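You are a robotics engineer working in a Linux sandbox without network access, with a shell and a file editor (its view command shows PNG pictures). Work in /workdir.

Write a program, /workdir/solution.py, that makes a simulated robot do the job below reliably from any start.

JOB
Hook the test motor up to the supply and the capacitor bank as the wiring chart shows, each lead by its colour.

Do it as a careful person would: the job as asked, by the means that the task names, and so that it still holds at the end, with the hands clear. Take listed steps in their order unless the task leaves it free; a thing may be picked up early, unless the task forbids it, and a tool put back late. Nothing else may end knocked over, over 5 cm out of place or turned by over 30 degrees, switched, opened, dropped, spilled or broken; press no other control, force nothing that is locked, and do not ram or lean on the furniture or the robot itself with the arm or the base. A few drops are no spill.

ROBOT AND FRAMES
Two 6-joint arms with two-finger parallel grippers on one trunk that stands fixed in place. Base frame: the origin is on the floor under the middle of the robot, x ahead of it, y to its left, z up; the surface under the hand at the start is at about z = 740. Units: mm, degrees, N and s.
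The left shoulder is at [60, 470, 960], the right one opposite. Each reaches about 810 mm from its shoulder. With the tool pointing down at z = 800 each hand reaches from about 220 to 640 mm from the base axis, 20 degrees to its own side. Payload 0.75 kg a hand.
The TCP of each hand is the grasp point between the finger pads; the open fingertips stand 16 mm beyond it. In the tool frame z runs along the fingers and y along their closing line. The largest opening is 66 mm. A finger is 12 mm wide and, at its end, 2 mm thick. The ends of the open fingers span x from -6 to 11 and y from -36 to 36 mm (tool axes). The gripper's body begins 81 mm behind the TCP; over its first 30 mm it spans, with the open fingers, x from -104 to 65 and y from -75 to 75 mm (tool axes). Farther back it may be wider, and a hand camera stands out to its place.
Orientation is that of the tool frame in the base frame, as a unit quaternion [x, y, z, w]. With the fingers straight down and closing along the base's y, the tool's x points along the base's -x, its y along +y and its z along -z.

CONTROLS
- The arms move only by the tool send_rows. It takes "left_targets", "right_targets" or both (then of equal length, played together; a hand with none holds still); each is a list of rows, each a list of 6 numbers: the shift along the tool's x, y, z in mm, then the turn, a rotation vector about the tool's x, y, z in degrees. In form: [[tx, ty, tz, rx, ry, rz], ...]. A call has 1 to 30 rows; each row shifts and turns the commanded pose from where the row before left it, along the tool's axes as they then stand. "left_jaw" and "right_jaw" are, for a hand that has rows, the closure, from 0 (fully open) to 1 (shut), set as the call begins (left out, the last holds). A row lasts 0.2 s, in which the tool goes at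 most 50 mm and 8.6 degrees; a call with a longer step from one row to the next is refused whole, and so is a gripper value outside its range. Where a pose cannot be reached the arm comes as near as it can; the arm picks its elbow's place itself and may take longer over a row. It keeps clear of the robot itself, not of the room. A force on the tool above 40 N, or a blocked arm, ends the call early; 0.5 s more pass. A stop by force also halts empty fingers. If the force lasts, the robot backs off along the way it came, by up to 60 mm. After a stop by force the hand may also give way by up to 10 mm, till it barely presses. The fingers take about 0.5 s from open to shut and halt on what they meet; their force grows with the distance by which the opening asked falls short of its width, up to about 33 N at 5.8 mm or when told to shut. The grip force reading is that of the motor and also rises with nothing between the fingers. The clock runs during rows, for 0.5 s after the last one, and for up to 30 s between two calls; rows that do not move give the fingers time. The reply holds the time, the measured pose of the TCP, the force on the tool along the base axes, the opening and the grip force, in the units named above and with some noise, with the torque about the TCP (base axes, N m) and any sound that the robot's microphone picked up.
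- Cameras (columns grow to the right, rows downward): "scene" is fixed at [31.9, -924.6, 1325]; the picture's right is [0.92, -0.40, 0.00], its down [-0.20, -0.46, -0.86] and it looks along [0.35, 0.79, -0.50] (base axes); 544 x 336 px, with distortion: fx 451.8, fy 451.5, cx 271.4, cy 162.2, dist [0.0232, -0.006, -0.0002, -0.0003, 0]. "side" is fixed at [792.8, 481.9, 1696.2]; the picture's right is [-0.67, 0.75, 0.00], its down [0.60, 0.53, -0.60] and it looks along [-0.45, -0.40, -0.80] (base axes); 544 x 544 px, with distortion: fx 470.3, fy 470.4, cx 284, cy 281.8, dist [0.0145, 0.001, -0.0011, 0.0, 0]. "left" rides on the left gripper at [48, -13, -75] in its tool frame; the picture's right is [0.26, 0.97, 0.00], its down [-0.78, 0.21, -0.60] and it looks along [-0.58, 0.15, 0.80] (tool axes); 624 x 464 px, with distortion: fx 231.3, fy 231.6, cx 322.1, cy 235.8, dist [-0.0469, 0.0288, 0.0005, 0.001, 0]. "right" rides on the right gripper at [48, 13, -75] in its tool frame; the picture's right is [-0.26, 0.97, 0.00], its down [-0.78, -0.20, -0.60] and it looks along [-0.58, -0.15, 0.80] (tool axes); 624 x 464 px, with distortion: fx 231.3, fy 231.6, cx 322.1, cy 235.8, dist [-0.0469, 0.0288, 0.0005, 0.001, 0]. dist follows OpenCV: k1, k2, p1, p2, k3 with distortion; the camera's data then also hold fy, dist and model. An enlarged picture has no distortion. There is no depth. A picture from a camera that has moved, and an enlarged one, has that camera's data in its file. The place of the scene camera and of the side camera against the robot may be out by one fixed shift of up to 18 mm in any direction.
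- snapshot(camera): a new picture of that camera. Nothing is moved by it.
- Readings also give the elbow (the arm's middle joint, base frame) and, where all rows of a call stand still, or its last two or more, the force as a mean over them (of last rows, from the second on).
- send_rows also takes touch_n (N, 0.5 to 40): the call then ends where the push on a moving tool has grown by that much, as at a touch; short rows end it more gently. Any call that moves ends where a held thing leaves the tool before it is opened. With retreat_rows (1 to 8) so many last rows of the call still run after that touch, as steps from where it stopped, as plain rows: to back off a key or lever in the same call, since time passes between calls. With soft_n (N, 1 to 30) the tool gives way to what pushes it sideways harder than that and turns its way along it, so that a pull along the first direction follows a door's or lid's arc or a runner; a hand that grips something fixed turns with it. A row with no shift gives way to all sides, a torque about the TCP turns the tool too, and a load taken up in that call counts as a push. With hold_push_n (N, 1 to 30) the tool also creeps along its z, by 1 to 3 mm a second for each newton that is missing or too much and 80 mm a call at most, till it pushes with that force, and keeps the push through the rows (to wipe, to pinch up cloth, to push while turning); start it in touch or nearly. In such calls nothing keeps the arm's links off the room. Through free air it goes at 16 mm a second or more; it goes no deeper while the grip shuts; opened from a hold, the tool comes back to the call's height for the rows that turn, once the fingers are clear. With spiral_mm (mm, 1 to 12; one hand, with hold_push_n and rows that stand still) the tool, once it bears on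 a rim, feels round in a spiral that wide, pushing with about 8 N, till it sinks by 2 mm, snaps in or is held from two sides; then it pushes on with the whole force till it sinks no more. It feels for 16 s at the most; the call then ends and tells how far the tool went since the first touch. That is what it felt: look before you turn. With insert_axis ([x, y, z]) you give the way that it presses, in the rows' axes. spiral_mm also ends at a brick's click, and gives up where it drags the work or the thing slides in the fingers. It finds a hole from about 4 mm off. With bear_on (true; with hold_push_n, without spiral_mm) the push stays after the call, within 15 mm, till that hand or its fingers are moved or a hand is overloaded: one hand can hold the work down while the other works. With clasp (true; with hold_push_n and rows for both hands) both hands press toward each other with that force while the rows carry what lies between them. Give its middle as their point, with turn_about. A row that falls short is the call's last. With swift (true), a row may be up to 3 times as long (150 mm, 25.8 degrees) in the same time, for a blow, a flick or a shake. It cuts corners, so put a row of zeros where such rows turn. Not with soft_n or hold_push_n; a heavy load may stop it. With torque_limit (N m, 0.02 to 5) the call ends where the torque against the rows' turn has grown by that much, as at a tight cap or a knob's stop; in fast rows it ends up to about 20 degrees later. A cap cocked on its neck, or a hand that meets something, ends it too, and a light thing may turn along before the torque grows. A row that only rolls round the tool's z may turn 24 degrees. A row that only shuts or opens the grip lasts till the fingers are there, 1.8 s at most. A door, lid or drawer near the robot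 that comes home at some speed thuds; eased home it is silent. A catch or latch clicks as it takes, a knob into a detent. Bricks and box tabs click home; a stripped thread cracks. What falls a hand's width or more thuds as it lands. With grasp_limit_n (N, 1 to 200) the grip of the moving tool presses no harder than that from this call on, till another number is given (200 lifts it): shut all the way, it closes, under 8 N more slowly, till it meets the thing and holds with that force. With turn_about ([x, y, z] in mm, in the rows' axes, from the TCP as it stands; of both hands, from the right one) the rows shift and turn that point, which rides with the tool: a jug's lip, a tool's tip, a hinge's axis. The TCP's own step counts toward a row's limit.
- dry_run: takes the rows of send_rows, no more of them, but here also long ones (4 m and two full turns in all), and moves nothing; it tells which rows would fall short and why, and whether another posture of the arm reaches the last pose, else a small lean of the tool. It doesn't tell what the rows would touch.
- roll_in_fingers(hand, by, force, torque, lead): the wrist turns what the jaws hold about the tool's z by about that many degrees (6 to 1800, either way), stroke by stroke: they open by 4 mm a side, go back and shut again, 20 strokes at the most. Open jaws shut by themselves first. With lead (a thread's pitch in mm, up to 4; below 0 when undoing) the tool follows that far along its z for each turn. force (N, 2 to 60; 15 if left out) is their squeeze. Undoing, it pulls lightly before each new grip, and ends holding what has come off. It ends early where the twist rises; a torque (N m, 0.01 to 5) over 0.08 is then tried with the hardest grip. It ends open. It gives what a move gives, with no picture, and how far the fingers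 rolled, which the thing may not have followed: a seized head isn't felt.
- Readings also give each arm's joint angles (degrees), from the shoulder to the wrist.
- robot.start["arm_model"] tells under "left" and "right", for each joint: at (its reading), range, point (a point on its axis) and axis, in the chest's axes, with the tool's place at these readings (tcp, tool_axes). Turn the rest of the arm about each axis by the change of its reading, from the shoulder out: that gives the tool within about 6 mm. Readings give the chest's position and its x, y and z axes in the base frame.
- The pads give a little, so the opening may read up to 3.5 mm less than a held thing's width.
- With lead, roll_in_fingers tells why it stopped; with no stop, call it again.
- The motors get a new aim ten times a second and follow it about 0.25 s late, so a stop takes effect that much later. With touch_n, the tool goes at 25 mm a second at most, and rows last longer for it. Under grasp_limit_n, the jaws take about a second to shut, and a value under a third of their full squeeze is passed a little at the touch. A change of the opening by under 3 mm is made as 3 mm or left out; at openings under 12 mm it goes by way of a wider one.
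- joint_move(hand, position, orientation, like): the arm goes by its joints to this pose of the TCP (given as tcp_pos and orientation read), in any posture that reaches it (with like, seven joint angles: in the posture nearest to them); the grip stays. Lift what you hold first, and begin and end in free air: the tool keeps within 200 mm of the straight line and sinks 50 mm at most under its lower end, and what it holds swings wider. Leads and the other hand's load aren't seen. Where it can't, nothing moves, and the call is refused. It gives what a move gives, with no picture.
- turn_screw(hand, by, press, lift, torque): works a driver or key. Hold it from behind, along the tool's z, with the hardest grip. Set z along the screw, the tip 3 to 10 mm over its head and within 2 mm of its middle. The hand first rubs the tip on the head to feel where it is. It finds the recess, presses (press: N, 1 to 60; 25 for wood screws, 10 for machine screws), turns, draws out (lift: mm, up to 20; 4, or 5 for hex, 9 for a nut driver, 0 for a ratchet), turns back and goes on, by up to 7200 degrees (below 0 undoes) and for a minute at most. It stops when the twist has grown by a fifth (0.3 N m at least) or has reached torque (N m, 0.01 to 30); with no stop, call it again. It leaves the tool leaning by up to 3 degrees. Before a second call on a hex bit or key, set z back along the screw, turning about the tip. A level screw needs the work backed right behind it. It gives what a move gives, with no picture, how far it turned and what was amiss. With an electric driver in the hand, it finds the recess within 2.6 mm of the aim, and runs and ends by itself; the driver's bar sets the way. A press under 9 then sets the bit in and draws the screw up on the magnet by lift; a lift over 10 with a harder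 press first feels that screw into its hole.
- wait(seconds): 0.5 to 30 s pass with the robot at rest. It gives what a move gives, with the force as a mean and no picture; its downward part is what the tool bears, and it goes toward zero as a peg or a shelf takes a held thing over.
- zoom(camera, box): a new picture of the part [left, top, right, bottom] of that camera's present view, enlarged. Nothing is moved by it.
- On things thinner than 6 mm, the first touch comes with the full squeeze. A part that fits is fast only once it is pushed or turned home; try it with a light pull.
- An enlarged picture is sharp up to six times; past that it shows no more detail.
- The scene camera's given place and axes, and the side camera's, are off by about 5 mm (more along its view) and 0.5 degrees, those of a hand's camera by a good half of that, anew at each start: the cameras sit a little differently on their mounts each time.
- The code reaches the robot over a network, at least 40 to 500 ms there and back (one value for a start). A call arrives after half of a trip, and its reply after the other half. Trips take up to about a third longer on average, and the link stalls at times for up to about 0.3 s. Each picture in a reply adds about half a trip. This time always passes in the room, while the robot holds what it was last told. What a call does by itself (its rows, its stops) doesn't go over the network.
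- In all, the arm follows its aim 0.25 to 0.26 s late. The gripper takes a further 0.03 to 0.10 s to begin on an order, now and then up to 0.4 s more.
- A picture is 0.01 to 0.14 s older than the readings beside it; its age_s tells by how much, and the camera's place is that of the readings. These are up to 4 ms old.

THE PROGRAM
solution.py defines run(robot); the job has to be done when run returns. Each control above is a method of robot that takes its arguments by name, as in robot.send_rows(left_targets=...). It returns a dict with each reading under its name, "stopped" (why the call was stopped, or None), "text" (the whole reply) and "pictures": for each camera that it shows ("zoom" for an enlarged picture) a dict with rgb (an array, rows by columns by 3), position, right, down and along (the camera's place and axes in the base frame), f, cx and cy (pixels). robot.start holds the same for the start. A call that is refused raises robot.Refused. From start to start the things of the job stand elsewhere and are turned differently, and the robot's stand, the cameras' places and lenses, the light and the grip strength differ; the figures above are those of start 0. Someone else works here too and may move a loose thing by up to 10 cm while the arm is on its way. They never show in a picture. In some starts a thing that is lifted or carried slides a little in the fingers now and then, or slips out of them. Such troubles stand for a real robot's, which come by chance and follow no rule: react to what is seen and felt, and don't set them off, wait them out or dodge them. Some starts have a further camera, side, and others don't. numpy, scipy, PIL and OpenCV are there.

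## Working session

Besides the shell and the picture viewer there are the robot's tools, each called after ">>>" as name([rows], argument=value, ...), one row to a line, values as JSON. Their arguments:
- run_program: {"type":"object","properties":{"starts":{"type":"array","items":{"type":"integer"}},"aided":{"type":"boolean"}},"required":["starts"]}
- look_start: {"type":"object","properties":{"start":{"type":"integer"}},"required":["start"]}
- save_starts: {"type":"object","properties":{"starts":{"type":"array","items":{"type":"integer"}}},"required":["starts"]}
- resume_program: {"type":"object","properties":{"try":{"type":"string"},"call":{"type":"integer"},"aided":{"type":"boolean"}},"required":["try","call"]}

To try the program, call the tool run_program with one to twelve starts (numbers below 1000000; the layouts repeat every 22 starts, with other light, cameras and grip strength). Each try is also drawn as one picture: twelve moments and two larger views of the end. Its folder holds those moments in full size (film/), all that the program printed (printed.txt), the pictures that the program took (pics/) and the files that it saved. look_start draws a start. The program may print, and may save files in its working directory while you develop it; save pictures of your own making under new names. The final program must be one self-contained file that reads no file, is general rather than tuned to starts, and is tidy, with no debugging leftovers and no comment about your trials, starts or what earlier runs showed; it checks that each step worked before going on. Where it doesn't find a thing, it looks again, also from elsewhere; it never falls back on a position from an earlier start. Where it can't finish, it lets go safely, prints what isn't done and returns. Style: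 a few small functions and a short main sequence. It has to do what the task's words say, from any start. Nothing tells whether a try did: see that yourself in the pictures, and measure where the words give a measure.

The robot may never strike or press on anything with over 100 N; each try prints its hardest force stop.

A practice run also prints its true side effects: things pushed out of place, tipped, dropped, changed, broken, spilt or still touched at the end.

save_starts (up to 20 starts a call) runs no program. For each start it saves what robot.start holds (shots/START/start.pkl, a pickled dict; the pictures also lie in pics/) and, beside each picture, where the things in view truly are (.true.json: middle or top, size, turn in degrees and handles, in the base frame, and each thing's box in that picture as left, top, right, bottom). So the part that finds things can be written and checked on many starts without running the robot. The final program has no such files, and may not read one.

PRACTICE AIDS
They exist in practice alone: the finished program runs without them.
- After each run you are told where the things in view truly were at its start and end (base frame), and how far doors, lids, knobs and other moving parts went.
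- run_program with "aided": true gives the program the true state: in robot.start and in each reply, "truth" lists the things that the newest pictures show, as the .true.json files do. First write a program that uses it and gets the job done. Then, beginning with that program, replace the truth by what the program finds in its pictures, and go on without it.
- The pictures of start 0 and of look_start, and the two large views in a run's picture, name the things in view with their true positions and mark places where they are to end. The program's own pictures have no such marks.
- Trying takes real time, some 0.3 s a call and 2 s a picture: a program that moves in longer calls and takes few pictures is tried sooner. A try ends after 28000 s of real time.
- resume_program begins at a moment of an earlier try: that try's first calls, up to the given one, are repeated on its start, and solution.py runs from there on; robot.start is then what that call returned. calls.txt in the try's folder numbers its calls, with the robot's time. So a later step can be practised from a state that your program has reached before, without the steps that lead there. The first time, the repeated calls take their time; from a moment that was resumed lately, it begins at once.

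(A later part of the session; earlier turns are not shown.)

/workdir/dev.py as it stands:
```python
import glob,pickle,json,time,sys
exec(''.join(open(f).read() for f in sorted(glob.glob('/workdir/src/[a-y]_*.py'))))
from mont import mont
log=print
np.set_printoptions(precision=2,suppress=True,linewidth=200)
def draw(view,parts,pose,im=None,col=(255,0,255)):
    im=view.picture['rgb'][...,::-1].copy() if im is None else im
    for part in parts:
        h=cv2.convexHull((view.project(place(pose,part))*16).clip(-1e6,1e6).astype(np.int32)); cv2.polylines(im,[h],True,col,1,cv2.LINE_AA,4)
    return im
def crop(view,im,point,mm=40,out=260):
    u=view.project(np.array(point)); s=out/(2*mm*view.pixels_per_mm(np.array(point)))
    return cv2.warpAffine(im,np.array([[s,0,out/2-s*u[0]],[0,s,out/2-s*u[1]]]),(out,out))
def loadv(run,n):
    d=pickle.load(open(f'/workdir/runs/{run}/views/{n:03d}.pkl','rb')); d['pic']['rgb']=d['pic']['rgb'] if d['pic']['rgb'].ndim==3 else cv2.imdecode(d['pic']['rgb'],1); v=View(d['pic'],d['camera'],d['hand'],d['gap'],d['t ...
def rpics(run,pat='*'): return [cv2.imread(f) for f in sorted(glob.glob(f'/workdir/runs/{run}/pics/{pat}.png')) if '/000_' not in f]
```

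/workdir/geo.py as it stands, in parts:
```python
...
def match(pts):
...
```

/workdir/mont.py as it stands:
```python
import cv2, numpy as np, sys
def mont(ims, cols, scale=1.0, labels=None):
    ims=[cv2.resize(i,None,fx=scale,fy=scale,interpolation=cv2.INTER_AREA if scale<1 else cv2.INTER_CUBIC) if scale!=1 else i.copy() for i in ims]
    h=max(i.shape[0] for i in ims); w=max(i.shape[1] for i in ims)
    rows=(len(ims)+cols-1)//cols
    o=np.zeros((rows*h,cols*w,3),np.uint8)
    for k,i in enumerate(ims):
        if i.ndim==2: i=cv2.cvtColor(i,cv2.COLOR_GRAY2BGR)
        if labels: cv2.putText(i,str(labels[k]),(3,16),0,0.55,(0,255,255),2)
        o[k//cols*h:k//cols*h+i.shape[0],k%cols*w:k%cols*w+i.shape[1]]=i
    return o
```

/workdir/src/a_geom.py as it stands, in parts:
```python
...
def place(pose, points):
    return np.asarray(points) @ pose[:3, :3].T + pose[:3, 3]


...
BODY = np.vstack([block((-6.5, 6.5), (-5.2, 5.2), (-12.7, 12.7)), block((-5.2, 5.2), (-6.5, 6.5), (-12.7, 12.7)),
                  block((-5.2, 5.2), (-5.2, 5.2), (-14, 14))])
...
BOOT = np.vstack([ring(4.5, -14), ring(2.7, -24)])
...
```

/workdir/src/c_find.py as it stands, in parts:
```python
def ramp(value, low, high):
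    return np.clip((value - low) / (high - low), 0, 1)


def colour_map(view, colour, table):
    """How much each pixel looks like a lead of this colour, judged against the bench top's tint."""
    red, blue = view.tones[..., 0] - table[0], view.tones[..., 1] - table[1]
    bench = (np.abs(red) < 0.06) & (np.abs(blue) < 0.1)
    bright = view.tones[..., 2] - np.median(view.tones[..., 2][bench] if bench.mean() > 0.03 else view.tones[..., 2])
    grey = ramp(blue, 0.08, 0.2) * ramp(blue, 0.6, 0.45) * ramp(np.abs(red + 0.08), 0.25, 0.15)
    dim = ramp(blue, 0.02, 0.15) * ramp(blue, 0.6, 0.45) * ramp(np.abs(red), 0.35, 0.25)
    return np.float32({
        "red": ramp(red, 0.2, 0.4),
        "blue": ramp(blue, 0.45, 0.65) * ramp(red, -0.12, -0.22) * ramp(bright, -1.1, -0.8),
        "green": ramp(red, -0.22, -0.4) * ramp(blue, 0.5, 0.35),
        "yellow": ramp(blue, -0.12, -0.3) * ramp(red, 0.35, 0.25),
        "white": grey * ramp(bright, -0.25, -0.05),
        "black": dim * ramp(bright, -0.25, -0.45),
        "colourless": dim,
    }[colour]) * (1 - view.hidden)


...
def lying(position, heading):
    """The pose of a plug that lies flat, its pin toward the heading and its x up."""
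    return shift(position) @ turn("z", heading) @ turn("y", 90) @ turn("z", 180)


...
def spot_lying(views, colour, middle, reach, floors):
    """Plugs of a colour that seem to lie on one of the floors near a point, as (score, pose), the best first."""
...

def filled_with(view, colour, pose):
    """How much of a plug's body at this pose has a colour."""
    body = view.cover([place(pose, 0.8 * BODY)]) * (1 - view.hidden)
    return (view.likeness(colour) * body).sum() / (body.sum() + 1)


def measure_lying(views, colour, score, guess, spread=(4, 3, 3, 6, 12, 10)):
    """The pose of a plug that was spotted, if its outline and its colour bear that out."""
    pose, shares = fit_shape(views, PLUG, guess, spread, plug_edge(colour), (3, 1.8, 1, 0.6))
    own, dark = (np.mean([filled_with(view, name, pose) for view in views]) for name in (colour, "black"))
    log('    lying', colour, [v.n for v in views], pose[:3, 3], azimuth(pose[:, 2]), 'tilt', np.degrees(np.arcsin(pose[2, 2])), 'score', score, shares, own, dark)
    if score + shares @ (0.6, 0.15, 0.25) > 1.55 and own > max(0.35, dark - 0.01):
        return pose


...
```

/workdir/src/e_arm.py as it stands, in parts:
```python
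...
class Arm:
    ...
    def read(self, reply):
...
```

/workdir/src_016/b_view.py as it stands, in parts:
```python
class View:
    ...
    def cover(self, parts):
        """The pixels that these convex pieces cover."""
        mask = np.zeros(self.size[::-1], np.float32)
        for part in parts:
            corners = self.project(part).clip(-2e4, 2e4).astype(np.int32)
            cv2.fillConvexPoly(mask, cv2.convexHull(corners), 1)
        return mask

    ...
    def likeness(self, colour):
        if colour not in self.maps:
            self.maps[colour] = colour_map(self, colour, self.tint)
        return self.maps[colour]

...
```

```bash
cd /workdir; python3 - <<'E'
def sub(f,a,b,n=1):
    s=open(f).read(); assert a in s,(f,a[:60]); open(f,'w').write(s.replace(a,b,n))
f='src/c_find.py'
sub(f,'''        "black": dim * ramp(bright, -0.25, -0.45),
''','''        "black": np.maximum(dim * ramp(bright, -0.25, -0.45), grey * ramp(bright, 0.2, 0.05)),  # its faces shine
        "dark": dim * ramp(bright, -0.25, -0.45),
''')
sub(f,'''def filled_with(view, colour, pose):
    """How much of a plug's body at this pose has a colour."""
    body = view.cover([place(pose, 0.8 * BODY)]) * (1 - view.hidden)
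    return (view.likeness(colour) * body).sum() / (body.sum() + 1)
''','''def filled_with(views, colour, pose, part=0.8 * BODY):
    """How much of a part of a plug at this pose has a colour."""
    masks = [view.cover([place(pose, part)]) * (1 - view.hidden) for view in views]
    return np.mean([(view.likeness(colour) * mask).sum() / (mask.sum() + 1) for view, mask in zip(views, masks)])
''')
sub(f,'''    own, dark = (np.mean([filled_with(view, name, pose) for view in views]) for name in (colour, "black"))
''','''    own, dark = filled_with(views, colour, pose), filled_with(views, "dark", pose, BOOT * (0.7, 0.7, 1))
''')
sub(f,'and own > max(0.35, dark - 0.01):','and own > 0.35 and (dark > 0.5) == (colour == "black"):')
E
for s in 22 27 30; do grep -h "lying" runs/016_start$s/log.txt | awk -v s=$s '{print s, $0}' | grep "black\|white" | awk '{print $1,$3,$4,$5}' | sort -u | tr -d '[],' | awk '{printf "%s:%s:%s:%s ",$1,$2,$3,($4 ~ /^[0-9]+$/ ? $4 : "")}'; done | cut -c1-1500
cat > t32.py <<'E'
from dev import *
import re
L=[]
for s in (22,27,30):
    seen=set()
    for l in open(f'runs/016_start{s}/log.txt'):
        m=re.match(r'    lying (\w+) \[([\d, ]+)\] \[(.*?)\] (\S+) tilt (\S+) score (\S+)',l)
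        if not m: continue
        c,ns=m[1],tuple(map(int,m[2].split(',')))
        if ns in seen or float(m[6])<1.15 and c not in('black','white'): continue
        seen.add(ns); L.append((s,c,ns,lying(list(map(float,m[3].split())),float(m[4])),float(m[6])))
log=lambda *a:None
ims=[]; cnt={}
for s,c,ns,p,sc in L:
    cnt[s,c]=cnt.get((s,c),0)+1
    if cnt[s,c]>(7 if c in('black','white') else 2): continue
    vs=[loadv(f'016_start{s}',n) for n in ns]
    out=[]
    for cc in {c,'black','white'}:
        sp=spot_lying(vs,cc,p[:3,3],25,[p[2,3]-6.5]); r=measure_lying(vs,cc,*sp[0]) if sp else None
        if r is not None: out.append(cc)
    im=crop(vs[-1],vs[-1].picture['rgb'][...,::-1].copy(),p[:3,3],36,124)
    cv2.putText(im,f'{c[:3]}>'+','.join(o[:3] for o in out),(1,11),0,.42,(255,0,255),1); cv2.putText(im,'%.1f'%filled_with(vs,'dark',p,BOOT*(.7,.7,1)),(1,120),0,.42,(255,0,255),1); ims.append(im)
cv2.imwrite('v/a.png',mont(ims,10))
E
python3 t32.py
```

```text
22:black:172:174 22:black:176:181 22:black:178:183 22:black:179:184 22:black:198:204 22:black:201:206 22:black:202:207 22:black:203:208 22:black:209: 22:black:210: 22:black:212:218 22:black:213:219 22:black:215:220 22:black:216:221 22:black:217:222 22:black:223: 22:black:224: 22:black:226:231 22:black:228:233 22:black:229:234 22:black:236: 22:black:237: 22:white:100:103 22:white:101:104 22:white:106:109 22:white:108:111 22:white:112: 22:white:113: 22:white:120:126 22:white:121:127 22:white:122:128 22:white:123:129 22:white:124:130 22:white:125:131 22:white:132: 22:white:133: 22:white:135:141 22:white:136:142 22:white:137:143 22:white:139:144 22:white:140:145 22:white:146: 22:white:147: 22:white:158:161 22:white:159:162 22:white:163: 22:white:164: 22:white:92:95 22:white:94:97 22:white:99:102 27:white:165:168 27:white:167:170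 27:white:172:177 27:white:173:178 27:white:174:179 27:white:175:180 27:white:176:181 27:white:185:189 27:white:191:194 27:white:192:195 27:white:197: 27:white:201:206 27:white:203:208 27:white:210:216 27:white:211:217 27:white:212:218 27:white:213:219 27:white:214:220 27:white:215:221 27:white:223:225 27:white:227: 27:white:228: 27:white:237:242 27:white:239:244 27:white:248:254 27:white:251:257 27:white:252:258 27:white:260: 27:white:261: 27:white:276:282 27:white:277:283 27:white:278:284 27:white:279:285 27:white:280:286 27:white:281:287 27:white:289:295 27:white:291:297 27:white:292:298 27:white:293:299 27:white:294:300 27:white:301: 27:white:302: 30:bTraceback (most recent call last):
  File "/workdir/t32.py", line 20, in <module>
    sp=spot_lying(vs,cc,p[:3,3],25,[p[2,3]-6.5]); r=measure_lying(vs,cc,*sp[0]) if sp else None
                                                    ~~~~~~~~~~~~~^^^^^^^^^^^^^^
  File "<string>", line 325, in measure_lying
AttributeError: 'View' object has no attribute 'n'
```

View /workdir/v/a.png

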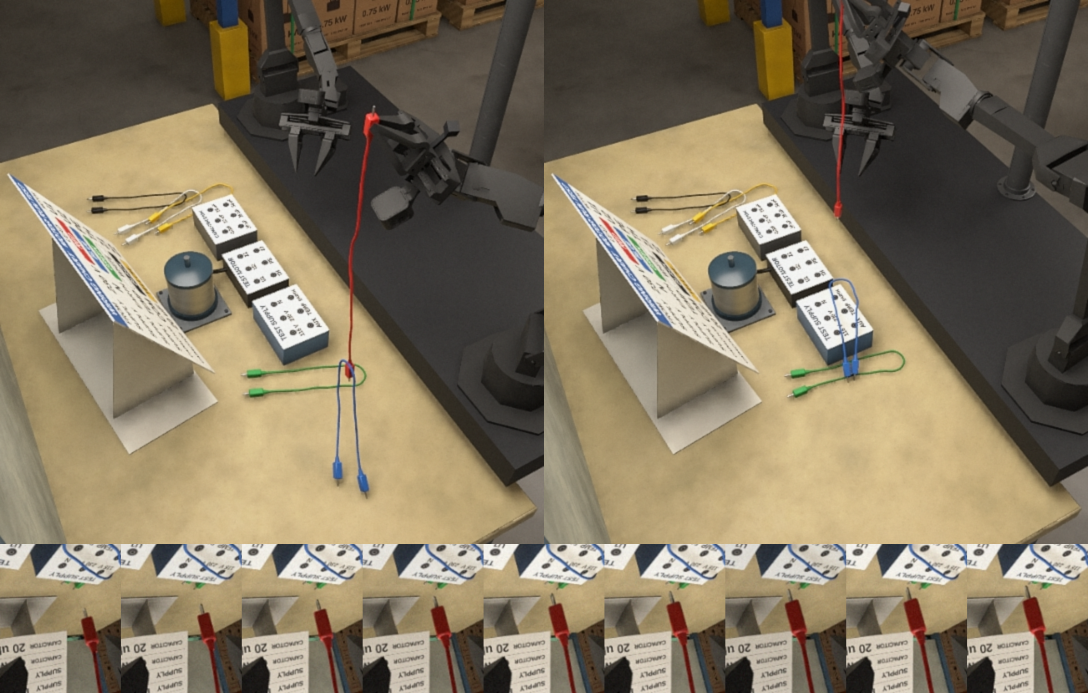

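```bash
cd /workdir; sed -i "s/v.d=d; return v/v.d=d; v.n=n; return v/" dev.py; python3 t32.py
```

```text
    lying red [20, 22] [397.74 366.21 746.85] -12.819699503908415 tilt 1.1591705720885814 score 1.3938053 [0.88 0.38 0.8 ] 0.9997499 0.0
    lying red [21, 23] [397.81 366.22 746.44] -12.931780354692357 tilt 1.0260625873657614 score 1.3930562 [0.87 0.34 0.85] 0.99975693 0.0
    lying blue [65, 68] [415.94 367.37 750.45] 89.3221633474249 tilt -3.0761854452836754 score 1.3901175 [0.69 0.93 0.59] 0.99817204 0.0
    lying blue [70] [366.33 364.48 745.37] 88.7512638868587 tilt -0.8288913348766351 score 1.3795376 [1.   0.97 0.88] 0.99983424 0.0
    lying white [92, 95] [554.65  81.2  748.57] 83.2365532930824 tilt -7.976740514322735 score 1.1717621 [0.16 0.04 0.36] 0.87237465 0.0
    lying black [92, 95] [559.26  82.01 747.82] 88.07009566403582 tilt -1.5533738653435043 score 0.8414016 [0.   0.12 0.  ] 0.7681775 0.0
    lying white [94, 97] [554.91  76.29 745.86] -86.61573673616101 tilt 25.63018794188961 score 1.1765583 [0.21 0.02 0.12] 0.9020474 0.0
    lying black [94, 97] [553.78  81.71 749.42] -77.7570823549847 tilt -7.916551247170476 score 0.9347884 [0.19 0.   0.  ] 0.74823546 0.0
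    lying white [99, 102] [566.09  77.61 820.32] -66.90942475181122 tilt -2.0762731551277573 score 1.134147 [0.07 0.14 0.19] 0.985134 0.0
    lying black [99, 102] [546.8   83.04 820.87] -89.26950289144034 tilt 13.030224052506865 score 1.008616 [0.18 0.   0.15] 0.69917 0.4658974
    lying white [100, 103] [553.61  87.43 748.74] 90.35007641070095 tilt 1.9405958067727942 score 1.1526694 [0.13 0.02 0.32] 0.856763 0.0
    lying black [100, 103] [554.26  88.93 747.79] 98.7552255064209 tilt 0.4001153816323165 score 0.8606435 [0.17 0.   0.  ] 0.6914041 0.0
    lying white [101, 104] [560.6   35.2  750.88] -76.32658442767922 tilt 12.68469334021456 score 1.105038 [0.1  0.   0.33] 0.86276364 0.0
    lying white [106, 109] [ 541.13 -335.44  751.89] 9.588509907946094 tilt 0.29522102142999057 score 1.3656415 [0.98 0.84 0.79] 0.9892106 0.00059962855
    lying white [108, 111] [ 576.72 -190.01  788.99] -76.80977729834575 tilt 5.2600691793799275 score 1.1280137 [0.14 0.   0.18] 0.9607544 0.0
    lying black [108, 111] [ 591.69 -165.9   788.51] -24.04758404984735 tilt 2.104730205044649 score 1.0137217 [0.06 0.   0.16] 0.89357567 0.16402248
    lying white [172, 174] [ 366.29 -100.91  785.76] -10.67769715100611 tilt -6.269287107560746 score 1.3079499 [0.29 0.23 0.21] 0.96018326 0.0
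    lying black [172, 174] [ 355.27 -113.26  778.85] -164.96290019402508 tilt 14.3203246310987 score 1.035468 [0.4  0.28 0.34] 0.80656576 0.81703997
    lying black [176, 181] [435.31 -58.12 766.25] 93.72615755194418 tilt 7.664373930446205 score 1.1170228 [0.38 0.   0.22] 0.92481625 0.7825631
    lying black [178, 183] [430.78 -70.36 787.31] 126.82650099671302 tilt 7.961841415645103 score 1.1097771 [0.31 0.   0.35] 0.9440445 0.98051894
    lying black [179, 184] [ 432.86 -131.69  789.06] 176.07153961353256 tilt -0.8519537805094828 score 0.9222083 [0.21 0.2  0.37] 0.88857585 0.9573234
    lying black [198, 204] [ 484.33 -176.62  750.38] -65.96250214584073 tilt -2.5754698971382113 score 1.3492663 [0.62 0.37 0.66] 0.99166155 0.9823214
    lying white [201, 206] [587.53 -89.93 747.04] 83.93761769187536 tilt 0.3586801329743809 score 1.0715771 [0.14 0.   0.38] 0.8091252 0.0
    lying black [201, 206] [619.62 -74.56 745.29] 21.69531179733485 tilt -4.45529370282942 score 1.0350823 [0.08 0.   0.06] 0.998285 0.8494668
    lying black [202, 207] [615.17 -60.15 757.88] -94.72847047109552 tilt -0.10737847228831603 score 1.0869817 [0.09 0.1  0.03] 0.9913994 0.9965584
    lying green [247, 248] [445.13 183.13 744.82] -20.371727280869084 tilt 0.11191175053763965 score 1.3920722 [0.71 0.68 0.72] 0.9997431 0.0
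    lying green [249] [457.55 225.32 745.09] -20.662126030787356 tilt -0.0026196616516221496 score 1.3941041 [1.   0.86 0.83] 0.99983984 0.0
    lying white [369, 370] [369.68  87.29 804.11] 85.67467301196416 tilt 2.066634234191063 score 0.9327695 [0.16 0.49 0.21] 0.70531344 8.350242e-06
    lying yellow [369, 370] [389.91  71.37 803.4 ] 53.229366904633075 tilt 1.8084086936923287 score 1.2150751 [0.16 0.32 0.33] 0.85841626 0.0
    lying yellow [392, 395] [ 462.11 -155.81  749.25] -46.6793765856333 tilt -8.844225232242882 score 1.3827586 [0.92 0.73 0.31] 0.9997672 0.0
    lying red [18, 20] [637.91 284.34 747.64] -26.50096517711705 tilt 0.5831138906874757 score 1.3964256 [0.89 0.91 0.8 ] 0.99973834 0.0
    lying red [22] [617.37 243.65 747.46] -26.782767709078943 tilt -0.2523057050642958 score 1.3971838 [1.   0.74 0.83] 0.9998445 0.0
    lying blue [138, 140] [527.89 435.14 745.21] -11.411930176753021 tilt 0.5985371435258331 score 1.3926919 [0.96 0.55 0.65] 0.999712 0.0
    lying blue [139, 141] [503.99 361.04 746.19] -17.54182791747165 tilt 3.0187338937058232 score 1.2607912 [0.53 0.47 0.3 ] 0.98102605 0.04974927
    lying white [165, 168] [724.05  57.76 749.47] 75.05793972154706 tilt 4.318329381231836 score 1.0891407 [0.03 0.   0.35] 0.6530819 0.07789869
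    lying black [165, 168] [728.54  63.72 747.92] 96.55733811685997 tilt 14.700013857599178 score 0.9373077 [0.26 0.   0.  ] 0.82025814 0.0
    lying white [167, 170] [709.43  80.73 768.15] -91.01639967749507 tilt 6.684836750595553 score 0.9486453 [0.01 0.   0.22] 0.5511709 0.07975091
    lying black [167, 170] [725.63  74.09 763.51] -78.03801664422863 tilt -5.455842779028543 score 0.9234306 [0.   0.   0.13] 0.8696099 0.37695035
    lying white [172, 177] [419.98 110.25 817.03] -144.15915481529333 tilt 1.1061629603684864 score 1.1347343 [0.5  0.06 0.27] 0.85678375 0.024015594
    lying white [173, 178] [419.11 109.39 817.18] -142.74164389664048 tilt 3.100703816491253 score 1.1515913 [0.52 0.14 0.25] 0.8553908 0.0512877
    lying white [174, 179] [714.58 -19.23 752.05] -96.21967278467869 tilt 10.697829093403076 score 1.0778105 [0.06 0.   0.31] 0.6926742 0.0
    lying black [174, 179] [735.49 -24.38 750.43] -95.93666101316593 tilt 0.18764749706569556 score 1.0168463 [0.01 0.   0.  ] 0.84620225 0.9587523
    lying white [175, 180] [724.46  51.72 750.4 ] 75.71697789917256 tilt 1.096617981782287 score 1.0915427 [0.07 0.   0.32] 0.7361136 0.0
    lying black [175, 180] [744.78  32.71 749.52] -93.91809811634691 tilt 1.432459084362919 score 1.0355902 [0.01 0.12 0.  ] 0.88072217 0.92918575
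    lying white [176, 181] [422.87 129.57 796.07] -173.80066962364194 tilt 3.5048405303821917 score 1.0671641 [0.18 0.25 0.18] 0.95050687 0.015803508
    lying red [18, 21] [634.41 445.11 746.11] 28.995581013477224 tilt 0.36744722645121963 score 1.3975855 [0.85 0.6  0.76] 0.99973905 0.0
    lying red [24] [633.94 446.29 746.71] 28.8851178477487 tilt -0.2904470043170591 score 1.3968724 [1.   0.56 0.83] 0.99984914 0.0
    lying blue [58, 60] [590.57 544.39 747.64] 22.81654236034923 tilt 0.06005289133213064 score 1.3925357 [0.69 0.58 0.78] 0.9914534 0.0
    lying blue [62] [571.08 585.31 746.87] 22.616954810483374 tilt -1.0904620868727315 score 1.3936263 [1.   0.86 0.88] 0.99984145 0.0
    lying white [100, 102] [678.76 190.44 778.65] 89.5349670581122 tilt 0.9342809004973837 score 1.2581551 [0.1  0.   0.17] 0.8708389 0.0
    lying black [100, 102] [697.9 193.7 778.6] 90.0 tilt 3.508354649267438e-15 score 1.0691402 [0. 0. 0.] 0.95454293 0.92727315
    lying white [101, 103] [661.66 332.31 771.83] 94.42601960988864 tilt -0.4884536677176196 score 1.2274698 [0.27 0.   0.  ] 0.99367917 0.0
    lying black [101, 103] [667.11 311.3  771.  ] 159.8700100545136 tilt -1.9572661315945563 score 0.9238184 [0.01 0.   0.04] 0.72979915 0.97076344
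    lying white [105, 111] [697.48 122.   761.74] -83.3981346820519 tilt 3.8468642192967093 score 1.2941678 [0.37 0.   0.  ] 0.9813189 0.0
    lying black [105, 111] [708.3 114.2 762.9] -108.00000000000001 tilt 3.508354649267438e-15 score 1.0484817 [0. 0. 0.] 0.927737 0.8666048
    lying white [106, 112] [662.19 327.15 773.63] 95.30667731584236 tilt -3.2481383806384656 score 1.2293351 [0.14 0.   0.11] 0.94445765 0.0
    lying black [106, 112] [670.41 303.72 774.14] 155.18207718952956 tilt -1.2709540287816816 score 0.92814827 [0.03 0.   0.09] 0.8034004 0.9881288
    lying white [107, 113] [446.28 275.62 790.2 ] 177.20911907694813 tilt 1.3894664752109749 score 1.2405069 [0.16 0.09 0.1 ] 0.9768623 0.0
    lying white [108, 114] [673.84 313.72 747.92] 88.85856253004106 tilt -6.36103798347779 score 1.2771657 [0.18 0.   0.22] 0.9881561 0.0
    lying black [108, 114] [695.03 294.28 750.28] -80.02153575948708 tilt -4.244587878165222 score 0.9568962 [0.21 0.05 0.  ] 0.93623865 0.23586419
    lying white [109, 115] [690.93 164.07 758.66] -79.44616883325196 tilt 12.72134317645844 score 1.2399211 [0.12 0.   0.35] 0.94212776 0.0
    lying black [109, 115] [706.24 190.   758.44] 94.31077517167074 tilt -9.078642872890908 score 1.0252194 [0.16 0.   0.  ] 0.87972134 0.86725205
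    lying black [233, 235] [ 476.23 -396.54  753.55] -33.04752066969357 tilt -0.16675882259166505 score 1.3158535 [0.79 0.44 0.84] 0.78796065 0.9465126
    lying black [234, 236] [ 485.87 -393.55  774.95] -30.512450271574224 tilt 7.098433669862746 score 1.0805098 [0.42 0.17 0.33] 0.6254044 0.9361223
    lying black [237] [ 474.66 -398.3   747.13] -32.5626512002012 tilt -0.2726124583721139 score 1.333612 [1.   1.   0.79] 0.99983287 0.99103534
    lying black [238] [ 474.79 -398.09  747.61] -32.500287818298716 tilt -0.14898397160036628 score 1.3606775 [1.   0.96 0.83] 0.99980897 0.9856444
    lying black [240, 246] [ 473.98 -398.24  752.31] -32.33668707742307 tilt 3.0373093905662314 score 1.31325 [0.66 0.76 0.6 ] 0.96051407 0.9110742
    lying black [244, 248] [ 230.48 -192.63  747.57] -100.29825089886116 tilt -8.4126378912727 score 1.0828532 [0.34 0.28 0.22] 0.97535694 0.997872
    lying black [253, 254] [ 225.79 -204.11  769.7 ] 159.23079238130163 tilt -3.7519127101810077 score 1.0043522 [0.2  0.   0.25] 0.90352285 0.94647366
    lying green [270, 271] [498.11 413.72 744.36] 26.216994698886737 tilt 1.4534567432659982 score 1.3935603 [0.83 0.54 0.69] 0.9997396 0.0
    lying green [273, 274] [518.33 374.29 744.21] 27.37390664304495 tilt 1.001141503670689 score 1.3952279 [0.82 0.52 0.65] 0.99973696 0.0
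    lying yellow [308, 314] [ 675.16 -178.21  753.5 ] -173.31883015416966 tilt 6.974064057723968 score 1.2801467 [0.46 0.55 0.15] 0.97511244 0.0
    lying yellow [337, 343] [ 683.64 -176.54  749.88] 2.193588154560529 tilt 0.342104442252855 score 1.3663733 [0.96 0.82 0.52] 0.9990299 0.0
```

View /workdir/v/a.png

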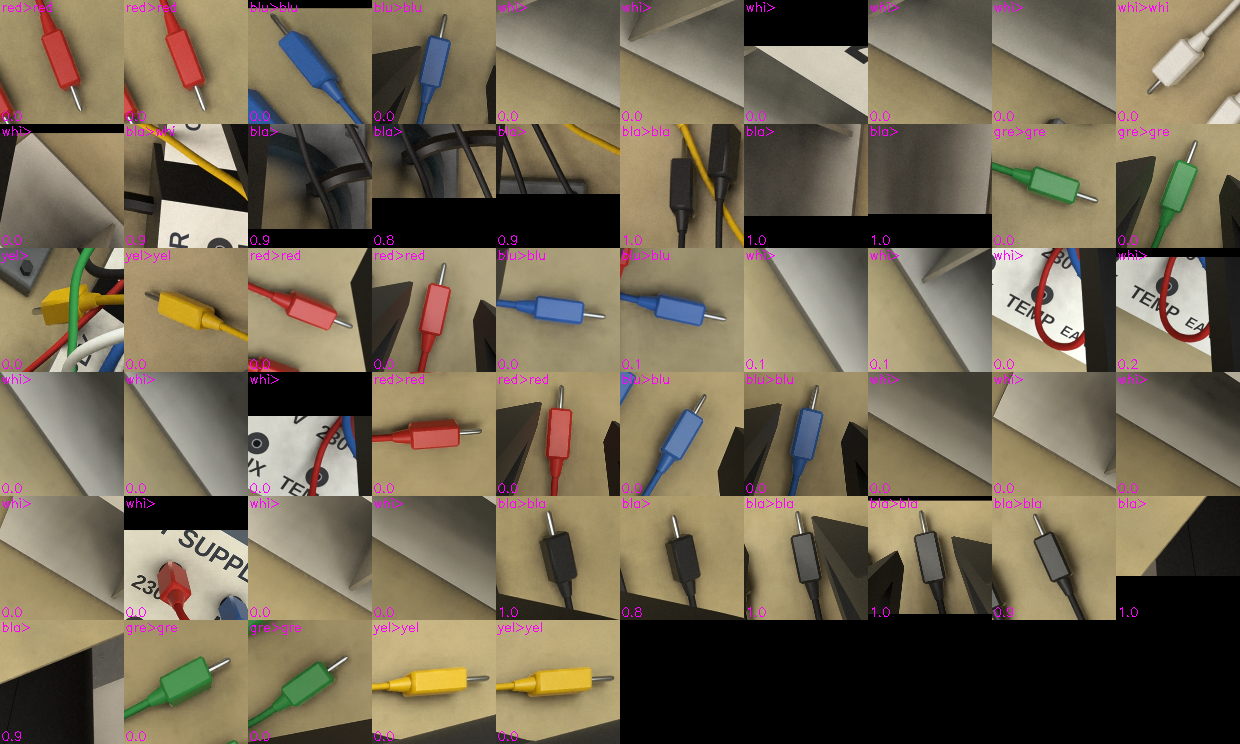

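```bash
cd /workdir && ls && wc -l src/*.py && cat mk.sh && cat src/a_geom.py src/b_view.py
```

```text
U2.pkl
__pycache__
brief.sh
cal.pkl
col.py
dev.py
exp
fing.py
geo.py
lay.py
mk.sh
mock.py
mont.py
obs.pkl
ortho.py
ov.py
pics
plugs.pkl
runs
shots
show.py
solution.py
src
src_015
src_016
src_old
start0
t1.py
t10.py
t11.py
t12.py
t13.py
t14.py
t15.py
t16.py
t17.py
t18.py
t19.py
t2.py
t20.py
t21.py
t22.py
t23.py
t24.py
t25.py
t26.py
t27.py
t28.py
t29.py
t3.py
t30.py
t31.py
t32.py
t4.py
t5.py
t6.py
t7.py
t8.py
t9.py
v
   82 src/a_geom.py
  153 src/b_view.py
  126 src/c_find.py
   51 src/d_panel.py
  206 src/e_arm.py
  191 src/f_bench.py
  112 src/g_plan.py
   81 src/h_search.py
  243 src/i_act.py
   95 src/j_main.py
 1340 total
#!/bin/bash
cd /workdir; cat src/[a-y]_*.py exp/hook.py "$@" > solution.py; python3 -m py_compile solution.py
from itertools import groupby, permutations, product
from types import SimpleNamespace

import cv2
import numpy as np
from scipy import ndimage
from scipy.optimize import least_squares
from scipy.spatial.transform import Rotation

UP = np.array([0.0, 0.0, 1.0])
TABLE_Z = 740.0
RANDOM = np.random.default_rng(0)


class Setback(Exception):
    """A step did not work out and has to be begun again."""


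def frame(rotation=np.eye(3), position=(0, 0, 0)):
    pose = np.eye(4)
    pose[:3, :3], pose[:3, 3] = rotation, position
    return pose


def shift(*vector):
    return frame(position=np.ravel(vector))


def turn(axis, degrees):
    c, s = np.cos(np.radians(degrees)), np.sin(np.radians(degrees))
    i, j = {"x": (1, 2), "y": (2, 0), "z": (0, 1)}[axis]
    pose = np.eye(4)
    pose[i, i], pose[i, j], pose[j, i], pose[j, j] = c, -s, s, c
    return pose


def twist(six):
    """The pose for a shift (mm) and a rotation vector (degrees)."""
    return frame(cv2.Rodrigues(np.radians(np.array(six[3:], float)))[0], six[:3])


def untwist(pose):
    return np.concatenate([pose[:3, 3], Rotation.from_matrix(pose[:3, :3]).as_rotvec(degrees=True)])


def place(pose, points):
    return np.asarray(points) @ pose[:3, :3].T + pose[:3, 3]


def wrap(degrees):
    return (degrees + 180) % 360 - 180


def azimuth(vector):
    return np.degrees(np.arctan2(vector[1], vector[0]))


inv, norm = np.linalg.inv, np.linalg.norm


def block(xs, ys, zs):
    return np.array([(x, y, z) for x in xs for y in ys for z in zs], float)


def ring(radius, z, corners=16):
    a = np.linspace(0, 2 * np.pi, corners, endpoint=False)
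    return np.c_[radius * np.cos(a), radius * np.sin(a), np.full(corners, z)]


# A plug's frame lies in the middle of its body, with z along the pin.
BODY = np.vstack([block((-6.5, 6.5), (-5.2, 5.2), (-12.7, 12.7)), block((-5.2, 5.2), (-6.5, 6.5), (-12.7, 12.7)),
                  block((-5.2, 5.2), (-5.2, 5.2), (-14, 14))])
PIN = np.vstack([ring(1.55, 14), ring(1.55, 26), ring(1, 28)])
BOOT = np.vstack([ring(4.5, -14), ring(2.7, -24)])
PLUG = [BODY, PIN, BOOT]


def finger(gap, side):
    """One finger as convex pieces in the tool frame."""
    tip = np.vstack([block((6.5, -6), (0, 2), (17,)), block((14, -13), (0, 17), (-20,))])
    root = np.vstack([tip[4:], block((20, -15), (3, 33), (-30,)), block((20, -22), (6, 40), (-45, -68))])
    return [(part + (0, gap / 2, 0)) * (1, side, 1) for part in (tip, root)]


class View:
    """A picture with its camera's pose, as the arm's readings have it."""

    def __init__(self, picture, camera=None, hand=None, gap=None, tint=None):
        self.picture, self.hand, self.gap, self.tint, self.maps = picture, hand, gap, tint, {}
        self.camera = camera_pose(picture) if camera is None else camera
        self.size = np.array(picture["rgb"].shape[1::-1])
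        logs = np.log(cv2.GaussianBlur(picture["rgb"].astype(np.float32), (0, 0), 0.8) + 6)
        self.tones = logs @ np.float32([[1, -0.5, 1 / 3], [-1, -0.5, 1 / 3], [0, 1, 1 / 3]])
        self.hidden = np.zeros(logs.shape[:2], np.float32)
        if hand is not None:
            self.hide(finger(gap, 1) + finger(gap, -1), [hand])

    def project(self, points):
        local = (points - self.camera[:3, 3]) @ self.camera[:3, :3]
        depth = np.maximum(local[..., 2], 1)
        x, y = local[..., 0] / depth, local[..., 1] / depth
        p = self.picture
        if "dist" in p:
            k1, k2, p1, p2, _ = p["dist"]
            r = np.minimum(x * x + y * y, 4)
            gain = 1 + k1 * r + k2 * r * r
            x, y = x * gain + 2 * p1 * x * y + p2 * (r + 2 * x * x), y * gain + p1 * (r + 2 * y * y) + 2 * p2 * x * y
        return np.stack([p["f"] * x + p["cx"], p.get("fy", p["f"]) * y + p["cy"]], -1)

    def cover(self, parts):
        """The pixels that these convex pieces cover."""
        mask = np.zeros(self.size[::-1], np.float32)
        for part in parts:
            corners = self.project(part).clip(-2e4, 2e4).astype(np.int32)
            cv2.fillConvexPoly(mask, cv2.convexHull(corners), 1)
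        return mask

    def hide(self, parts, poses):
        """Leaves out of all searches what a shape covers at these poses."""
        self.hidden = np.maximum(self.hidden, self.cover([place(pose, part) for pose in poses for part in parts]))

    def likeness(self, colour):
        if colour not in self.maps:
            self.maps[colour] = colour_map(self, colour, self.tint)
        return self.maps[colour]

    def pixels_per_mm(self, point):
        return self.picture["f"] / max((point - self.camera[:3, 3]) @ self.camera[:3, 2], 1)


def camera_pose(picture):
    axes = np.c_[picture["right"], picture["down"], picture["along"]]
    return frame(Rotation.from_matrix(axes).as_matrix(), picture["position"])


def sample(image, pixels, outside=0):
    return cv2.remap(image, np.float32(pixels), None, cv2.INTER_LINEAR, borderValue=(outside,) * 3)


def outline(view, parts, pose, spacing):
    """Points on the visible silhouette of convex pieces, their outward normals in the picture, and their pieces."""
    hulls = [view.project(place(pose, part)).astype(np.float32) for part in parts]
    order = [cv2.convexHull(hull, returnPoints=False)[:, 0] for hull in hulls]
    points, normals, pieces = [], [], []
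    for k, (part, hull, ring_order) in enumerate(zip(parts, hulls, order)):
        corners, flat = part[np.r_[ring_order, ring_order[0]]], hull[np.r_[ring_order, ring_order[0]]]
        steps = np.diff(flat, axis=0)
        run = np.r_[0, np.cumsum(norm(steps, axis=1))]
        if run[-1] < 4:
            continue
        at = np.linspace(0, run[-1], int(np.clip(run[-1] / spacing, 8, 120)), endpoint=False) + 0.01
        edge = np.searchsorted(run, at) - 1
        share = ((at - run[edge]) / (run[edge + 1] - run[edge]))[:, None]
        pixels = flat[edge] + share * steps[edge]
        free = np.ones(len(at), bool)
        for j, other in enumerate(hulls):
            if j != k and np.all(other.min(0) < flat.max(0) + 2) and np.all(other.max(0) > flat.min(0) - 2):
                free &= [cv2.pointPolygonTest(other[order[j]], (float(u), float(v)), True) < -1.5 for u, v in pixels]
        points.append((corners[edge] + share * (corners[edge + 1] - corners[edge]))[free])
        normals.append((steps[edge][:, ::-1] * (1, -1) / norm(steps[edge], axis=1)[:, None])[free])
        pieces.append(np.full(free.sum(), k))
    if not points:
        return np.zeros((0, 3)), np.zeros((0, 2)), np.zeros(0, int)
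    return np.vstack(points), np.vstack(normals), np.concatenate(pieces)


def find_edges(view, points, normals, pieces, reach, strength):
    """For each outline point the best edge within reach (pixels) along its normal; NaN where there is none."""
    offsets = np.arange(-np.ceil(reach) - 3, np.ceil(reach) + 3.1, 0.5)
    pixels = view.project(points)
    lines = pixels[:, None] + offsets[:, None] * normals[:, None]
    score = strength(view, lines, pieces)
    usable = ndimage.maximum_filter1d(sample(view.hidden, lines, 1), 11, axis=1) < 0.1
    peak = (score >= ndimage.maximum_filter1d(score, 5, axis=1)) & usable & (np.abs(offsets) <= reach)
    best = np.argmax(score * peak * (1 - 0.4 * (offsets / reach) ** 2), axis=1).clip(1, len(offsets) - 2)
    before, top, after = (score[np.arange(len(best)), best + k] for k in (-1, 0, 1))
    offset = offsets[best] + 0.25 * (after - before) / np.maximum(2 * top - before - after, 1e-6)
    found = peak[np.arange(len(best)), best] & (top > 1)
    return np.where(found, (pixels * normals).sum(1) + offset, np.nan), usable[:, len(offsets) // 2]


def fit_shape(views, parts, guess, spread, strength, reaches, start=None):
    """Moves a shape onto the edges in the views.

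    The pose may leave the guess by about spread (mm and degrees, in the shape's axes); reaches are the search
    widths of the rounds in mm. Gives the pose, and for each piece the share of its visible outline on an edge.
    """
    spread = np.array(spread, float)
    x = np.zeros(6) if start is None else untwist(inv(guess) @ start) / spread
    for reach in reaches:
        pose, seen = guess @ twist(x * spread), []
        for view in views:
            scale = np.median([view.pixels_per_mm(place(pose, part).mean(0)) for part in parts])
            points, normals, pieces = outline(view, parts, pose, max(scale, 2))
            if len(points):
                width = max(reach * scale, 2)
                goal, visible = find_edges(view, place(pose, points), normals, pieces, width, strength)
                seen.append((view, points[visible], normals[visible], goal[visible], pieces[visible], width))
        if not seen:
            return pose, np.zeros(len(parts))

        def misses(x):
            pose = guess @ twist(x * spread)
            return np.concatenate([((view.project(place(pose, points)) * normals).sum(1) - goal) / width
                                   for view, points, normals, goal, _, width in seen])

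        for _ in range(5):
            miss = misses(x)
            good = np.isfinite(miss)
            slope = np.array([misses(x + 0.01 * e) - miss for e in np.eye(6)]).T[good] / 0.01
            weighted = slope.T * 3 / (1 + (miss[good] / 0.4) ** 2)
            x = x - np.linalg.solve(weighted @ slope + np.eye(6), weighted @ miss[good] + x)
    hit, pieces = np.abs(misses(x)) < 0.6, np.concatenate([s[4] for s in seen])
    shares = np.bincount(pieces, hit, len(parts)) / np.maximum(np.bincount(pieces, minlength=len(parts)), 8)
    return guess @ twist(x * spread), shares


def dark_edge(view, lines, pieces=None):
    """Edge strength for things that are darker than what surrounds them."""
    bright = np.exp(sample(view.tones, lines)[..., 2])
    return ndimage.gaussian_filter1d(bright, 1.5, axis=1, order=1) / (bright.max(1, keepdims=True) * 0.01)


def plug_edge(colour):
    """Edge strength for a plug: its colour ends at the rim of body and boot, and the pin's rim is dark."""
    if colour == "black":
        return dark_edge

    def strength(view, lines, pieces):
        change = norm(ndimage.gaussian_filter1d(sample(view.tones, lines), 1.5, axis=1, order=1) * (1, 1, 0.4), axis=2)
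        likeness = ndimage.uniform_filter1d(sample(view.likeness(colour), lines), 5, axis=1)
        inside = np.maximum(np.roll(likeness, 5, axis=1), 0.7 if colour == "white" else 0.1)
        rim = np.minimum(change, 0.02 + change / 4) * (0.1 + inside * (1 - np.roll(likeness, -5, axis=1))) / 0.006
        return np.where(pieces[:, None] == 1, dark_edge(view, lines), rim)
    return strength
```

```bash
cd /workdir && cat src/c_find.py
```

```text
def ramp(value, low, high):
    return np.clip((value - low) / (high - low), 0, 1)


def colour_map(view, colour, table):
    """How much each pixel looks like a lead of this colour, judged against the bench top's tint."""
    red, blue = view.tones[..., 0] - table[0], view.tones[..., 1] - table[1]
    bench = (np.abs(red) < 0.06) & (np.abs(blue) < 0.1)
    bright = view.tones[..., 2] - np.median(view.tones[..., 2][bench] if bench.mean() > 0.03 else view.tones[..., 2])
    grey = ramp(blue, 0.08, 0.2) * ramp(blue, 0.6, 0.45) * ramp(np.abs(red + 0.08), 0.25, 0.15)
    dim = ramp(blue, 0.02, 0.15) * ramp(blue, 0.6, 0.45) * ramp(np.abs(red), 0.35, 0.25)
    return np.float32({
        "red": ramp(red, 0.2, 0.4),
        "blue": ramp(blue, 0.45, 0.65) * ramp(red, -0.12, -0.22) * ramp(bright, -1.1, -0.8),
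        "green": ramp(red, -0.22, -0.4) * ramp(blue, 0.5, 0.35),
        "yellow": ramp(blue, -0.12, -0.3) * ramp(red, 0.35, 0.25),
        "white": grey * ramp(bright, -0.25, -0.05),
        "black": np.maximum(dim * ramp(bright, -0.25, -0.45), grey * ramp(bright, 0.2, 0.05)),  # its faces shine
        "dark": dim * ramp(bright, -0.25, -0.45),
        "colourless": dim,
    }[colour]) * (1 - view.hidden)


def top_view(view, image, low, high, z, scale, outside=0):
    """The image as seen from straight above on the plane at z, and that plane's points."""
    x, y = np.meshgrid(np.arange(low[0], high[0], 1 / scale), np.arange(low[1], high[1], 1 / scale), indexing="ij")
    points = np.stack([x, y, np.full_like(x, z)], -1)
    return sample(image, view.project(points), outside), points


def lying(position, heading):
    """The pose of a plug that lies flat, its pin toward the heading and its x up."""
    return shift(position) @ turn("z", heading) @ turn("y", 90) @ turn("z", 180)


PLUG_SPOTS = [(block((-9, -4.5, 0, 4.5, 9), (-4, 0, 4), (0,)), 1.0), (block((-16, -19, -22), (0,), (0,)), 0.4),
              (block((-8, 0, 8), (-12, 12), (0,)), -0.5), (block((19, 23), (-5, 5), (0,)), -0.4),
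              (block((-21,), (-8, 8), (0,)), -0.2), (block((20, 24, 34), (0,), (0,)), -0.3)]


def spot_plugs(flat, points):
    """Poses of plug-shaped patches in a view from above, with their scores."""
    thick = cv2.blur(flat, (9, 9))
    labels, count = ndimage.label(thick > 0.62)
    flat, found = cv2.GaussianBlur(flat, (0, 0), 1), []
    headings = np.arange(0, 360, 6)
    turns = np.array([turn("z", heading)[:2, :2] for heading in headings])
    for k, box in enumerate(ndimage.find_objects(labels), 1):
        cells = np.argwhere(labels[box] == k) + (box[0].start, box[1].start)
        if not 12 < len(cells) < 2500:
            continue
        cells = cells[np.all(cells % 2 == 0, axis=1)]
        if not len(cells):
            continue
        score = 0
        for spots, weight in PLUG_SPOTS:
            at = cells[:, None, None] + spots[:, :2] @ turns.transpose(0, 2, 1)
            score = score + weight * ndimage.map_coordinates(flat, np.moveaxis(at, -1, 0), order=1).mean(-1)
        while score.max() > 0.6:
            i, j = np.unravel_index(score.argmax(), score.shape)
            found.append((score[i, j], lying(points[tuple(cells[i])], headings[j])))
            local = (cells - cells[i]) @ turns[j]
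            score[(np.abs(local[:, 0]) < 26) & (np.abs(local[:, 1]) < 12)] = 0
    return found


def spot_lying(views, colour, middle, reach, floors):
    """Plugs of a colour that seem to lie on one of the floors near a point, as (score, pose), the best first."""
    spots = []
    raised = 5.5 if colour == "white" else 0.0  # of a white plug only the upper face shows well
    for floor in floors:
        tops = [top_view(view, view.likeness(colour), middle[:2] - reach, middle[:2] + reach, floor + 6.5 + raised, 1)
                for view in views]
        spots += spot_plugs(np.mean([flat for flat, _ in tops], axis=0), tops[0][1])
    return sorted([(score, shift(-raised * UP) @ pose) for score, pose in spots if score > 0.8], key=lambda s: -s[0])


def filled_with(views, colour, pose, part=0.8 * BODY):
    """How much of a part of a plug at this pose has a colour."""
    masks = [view.cover([place(pose, part)]) * (1 - view.hidden) for view in views]
    return np.mean([(view.likeness(colour) * mask).sum() / (mask.sum() + 1) for view, mask in zip(views, masks)])


def measure_lying(views, colour, score, guess, spread=(4, 3, 3, 6, 12, 10)):
    """The pose of a plug that was spotted, if its outline and its colour bear that out."""
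    pose, shares = fit_shape(views, PLUG, guess, spread, plug_edge(colour), (3, 1.8, 1, 0.6))
    own, dark = filled_with(views, colour, pose), filled_with(views, "dark", pose, BOOT * (0.7, 0.7, 1))
    log('    lying', colour, [v.n for v in views], pose[:3, 3], azimuth(pose[:, 2]), 'tilt', np.degrees(np.arcsin(pose[2, 2])), 'score', score, shares, own, dark)
    if score + shares @ (0.6, 0.15, 0.25) > 1.55 and own > 0.35 and (dark > 0.5) == (colour == "black"):
        return pose


def spot_hanging(views, colour, guess, spread, rounds=6, count=1500):
    """The pose near the guess at which a plug on its cord best covers the colour, and its score."""
    spots = np.vstack([points for points, _ in HANGING_SPOTS])
    weights = np.concatenate([np.full(len(points), weight / len(points)) for points, weight in HANGING_SPOTS])
    maps = [cv2.GaussianBlur(view.likeness(colour), (0, 0), view.pixels_per_mm(guess[:3, 3])) for view in views]
    spread, x = np.array(spread, float), RANDOM.normal(size=(4 * count, 5))
    for k in range(rounds):
        turns = guess[:3, :3] @ Rotation.from_rotvec(np.c_[x[:, 3:] * spread[3:], 0 * x[:, 0]], degrees=True).as_matrix()
        middles, score = place(guess, x[:, :3] * spread[:3]), -0.015 * (x ** 2).sum(1)
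        for view, likeness in zip(views, maps):
            across = np.cross(turns[..., 2], middles - view.camera[:3, 3])
            axes = np.stack([turns[..., 2], across / norm(across, axis=1)[:, None]], 1)
            score += sample(likeness, view.project(middles[:, None] + spots @ axes)) @ weights / len(views)
        best = np.argsort(-score)[:max(count // 20 >> k, 10)]
        x = x[RANDOM.choice(best, count)] + RANDOM.normal(size=(count, 5)) * 0.5 * 0.6 ** k * RANDOM.random((count, 1))
    return frame(turns[best[0]], middles[best[0]]), score[best[0]]


HANGING_SPOTS = [(np.array(list(product(along, across)), float), weight) for along, across, weight in (
    ((-12, -6, 0, 6, 12), (-5, 0, 5), 1.0), ((-22, -26, -32, -38), (0,), 0.5), ((-12, 0, 12), (-11.5, 11.5), -0.6),
    ((23, 27), (-5, 5), -0.3), ((-23, -32), (-7, 7), -0.3))]


def measure_hanging(views, colour, guess, doubt):
    """The pose of a plug that hangs pin down within some doubt (mm) of a guess, and how well it shows."""
    tone = "colourless" if colour in ("black", "white") else colour
    rough, score = spot_hanging(views, tone, guess, (doubt, doubt, 0.6 * doubt, 8, 8))
    fits = [fit_shape(views, PLUG, rough @ turn("z", yaw), (3, 3, 3, 6, 6, 20), plug_edge(tone), (3, 1.8, 1, 0.5, 0.3))
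            for yaw in (0, -30, 30)]
    pose, shares = max(fits, key=lambda fit: fit[1] @ (1, 0.2, 0.3))
    log('    hanging', [v.n for v in views], pose[:3, 3], untwist(inv(guess) @ pose), 'score', score, shares, [(round(untwist(inv(guess) @ p)[5]), round(s @ (1, .2, .3), 2)) for p, s in fits])
    return pose, score + shares @ (0.6, 0.15, 0.25)
```

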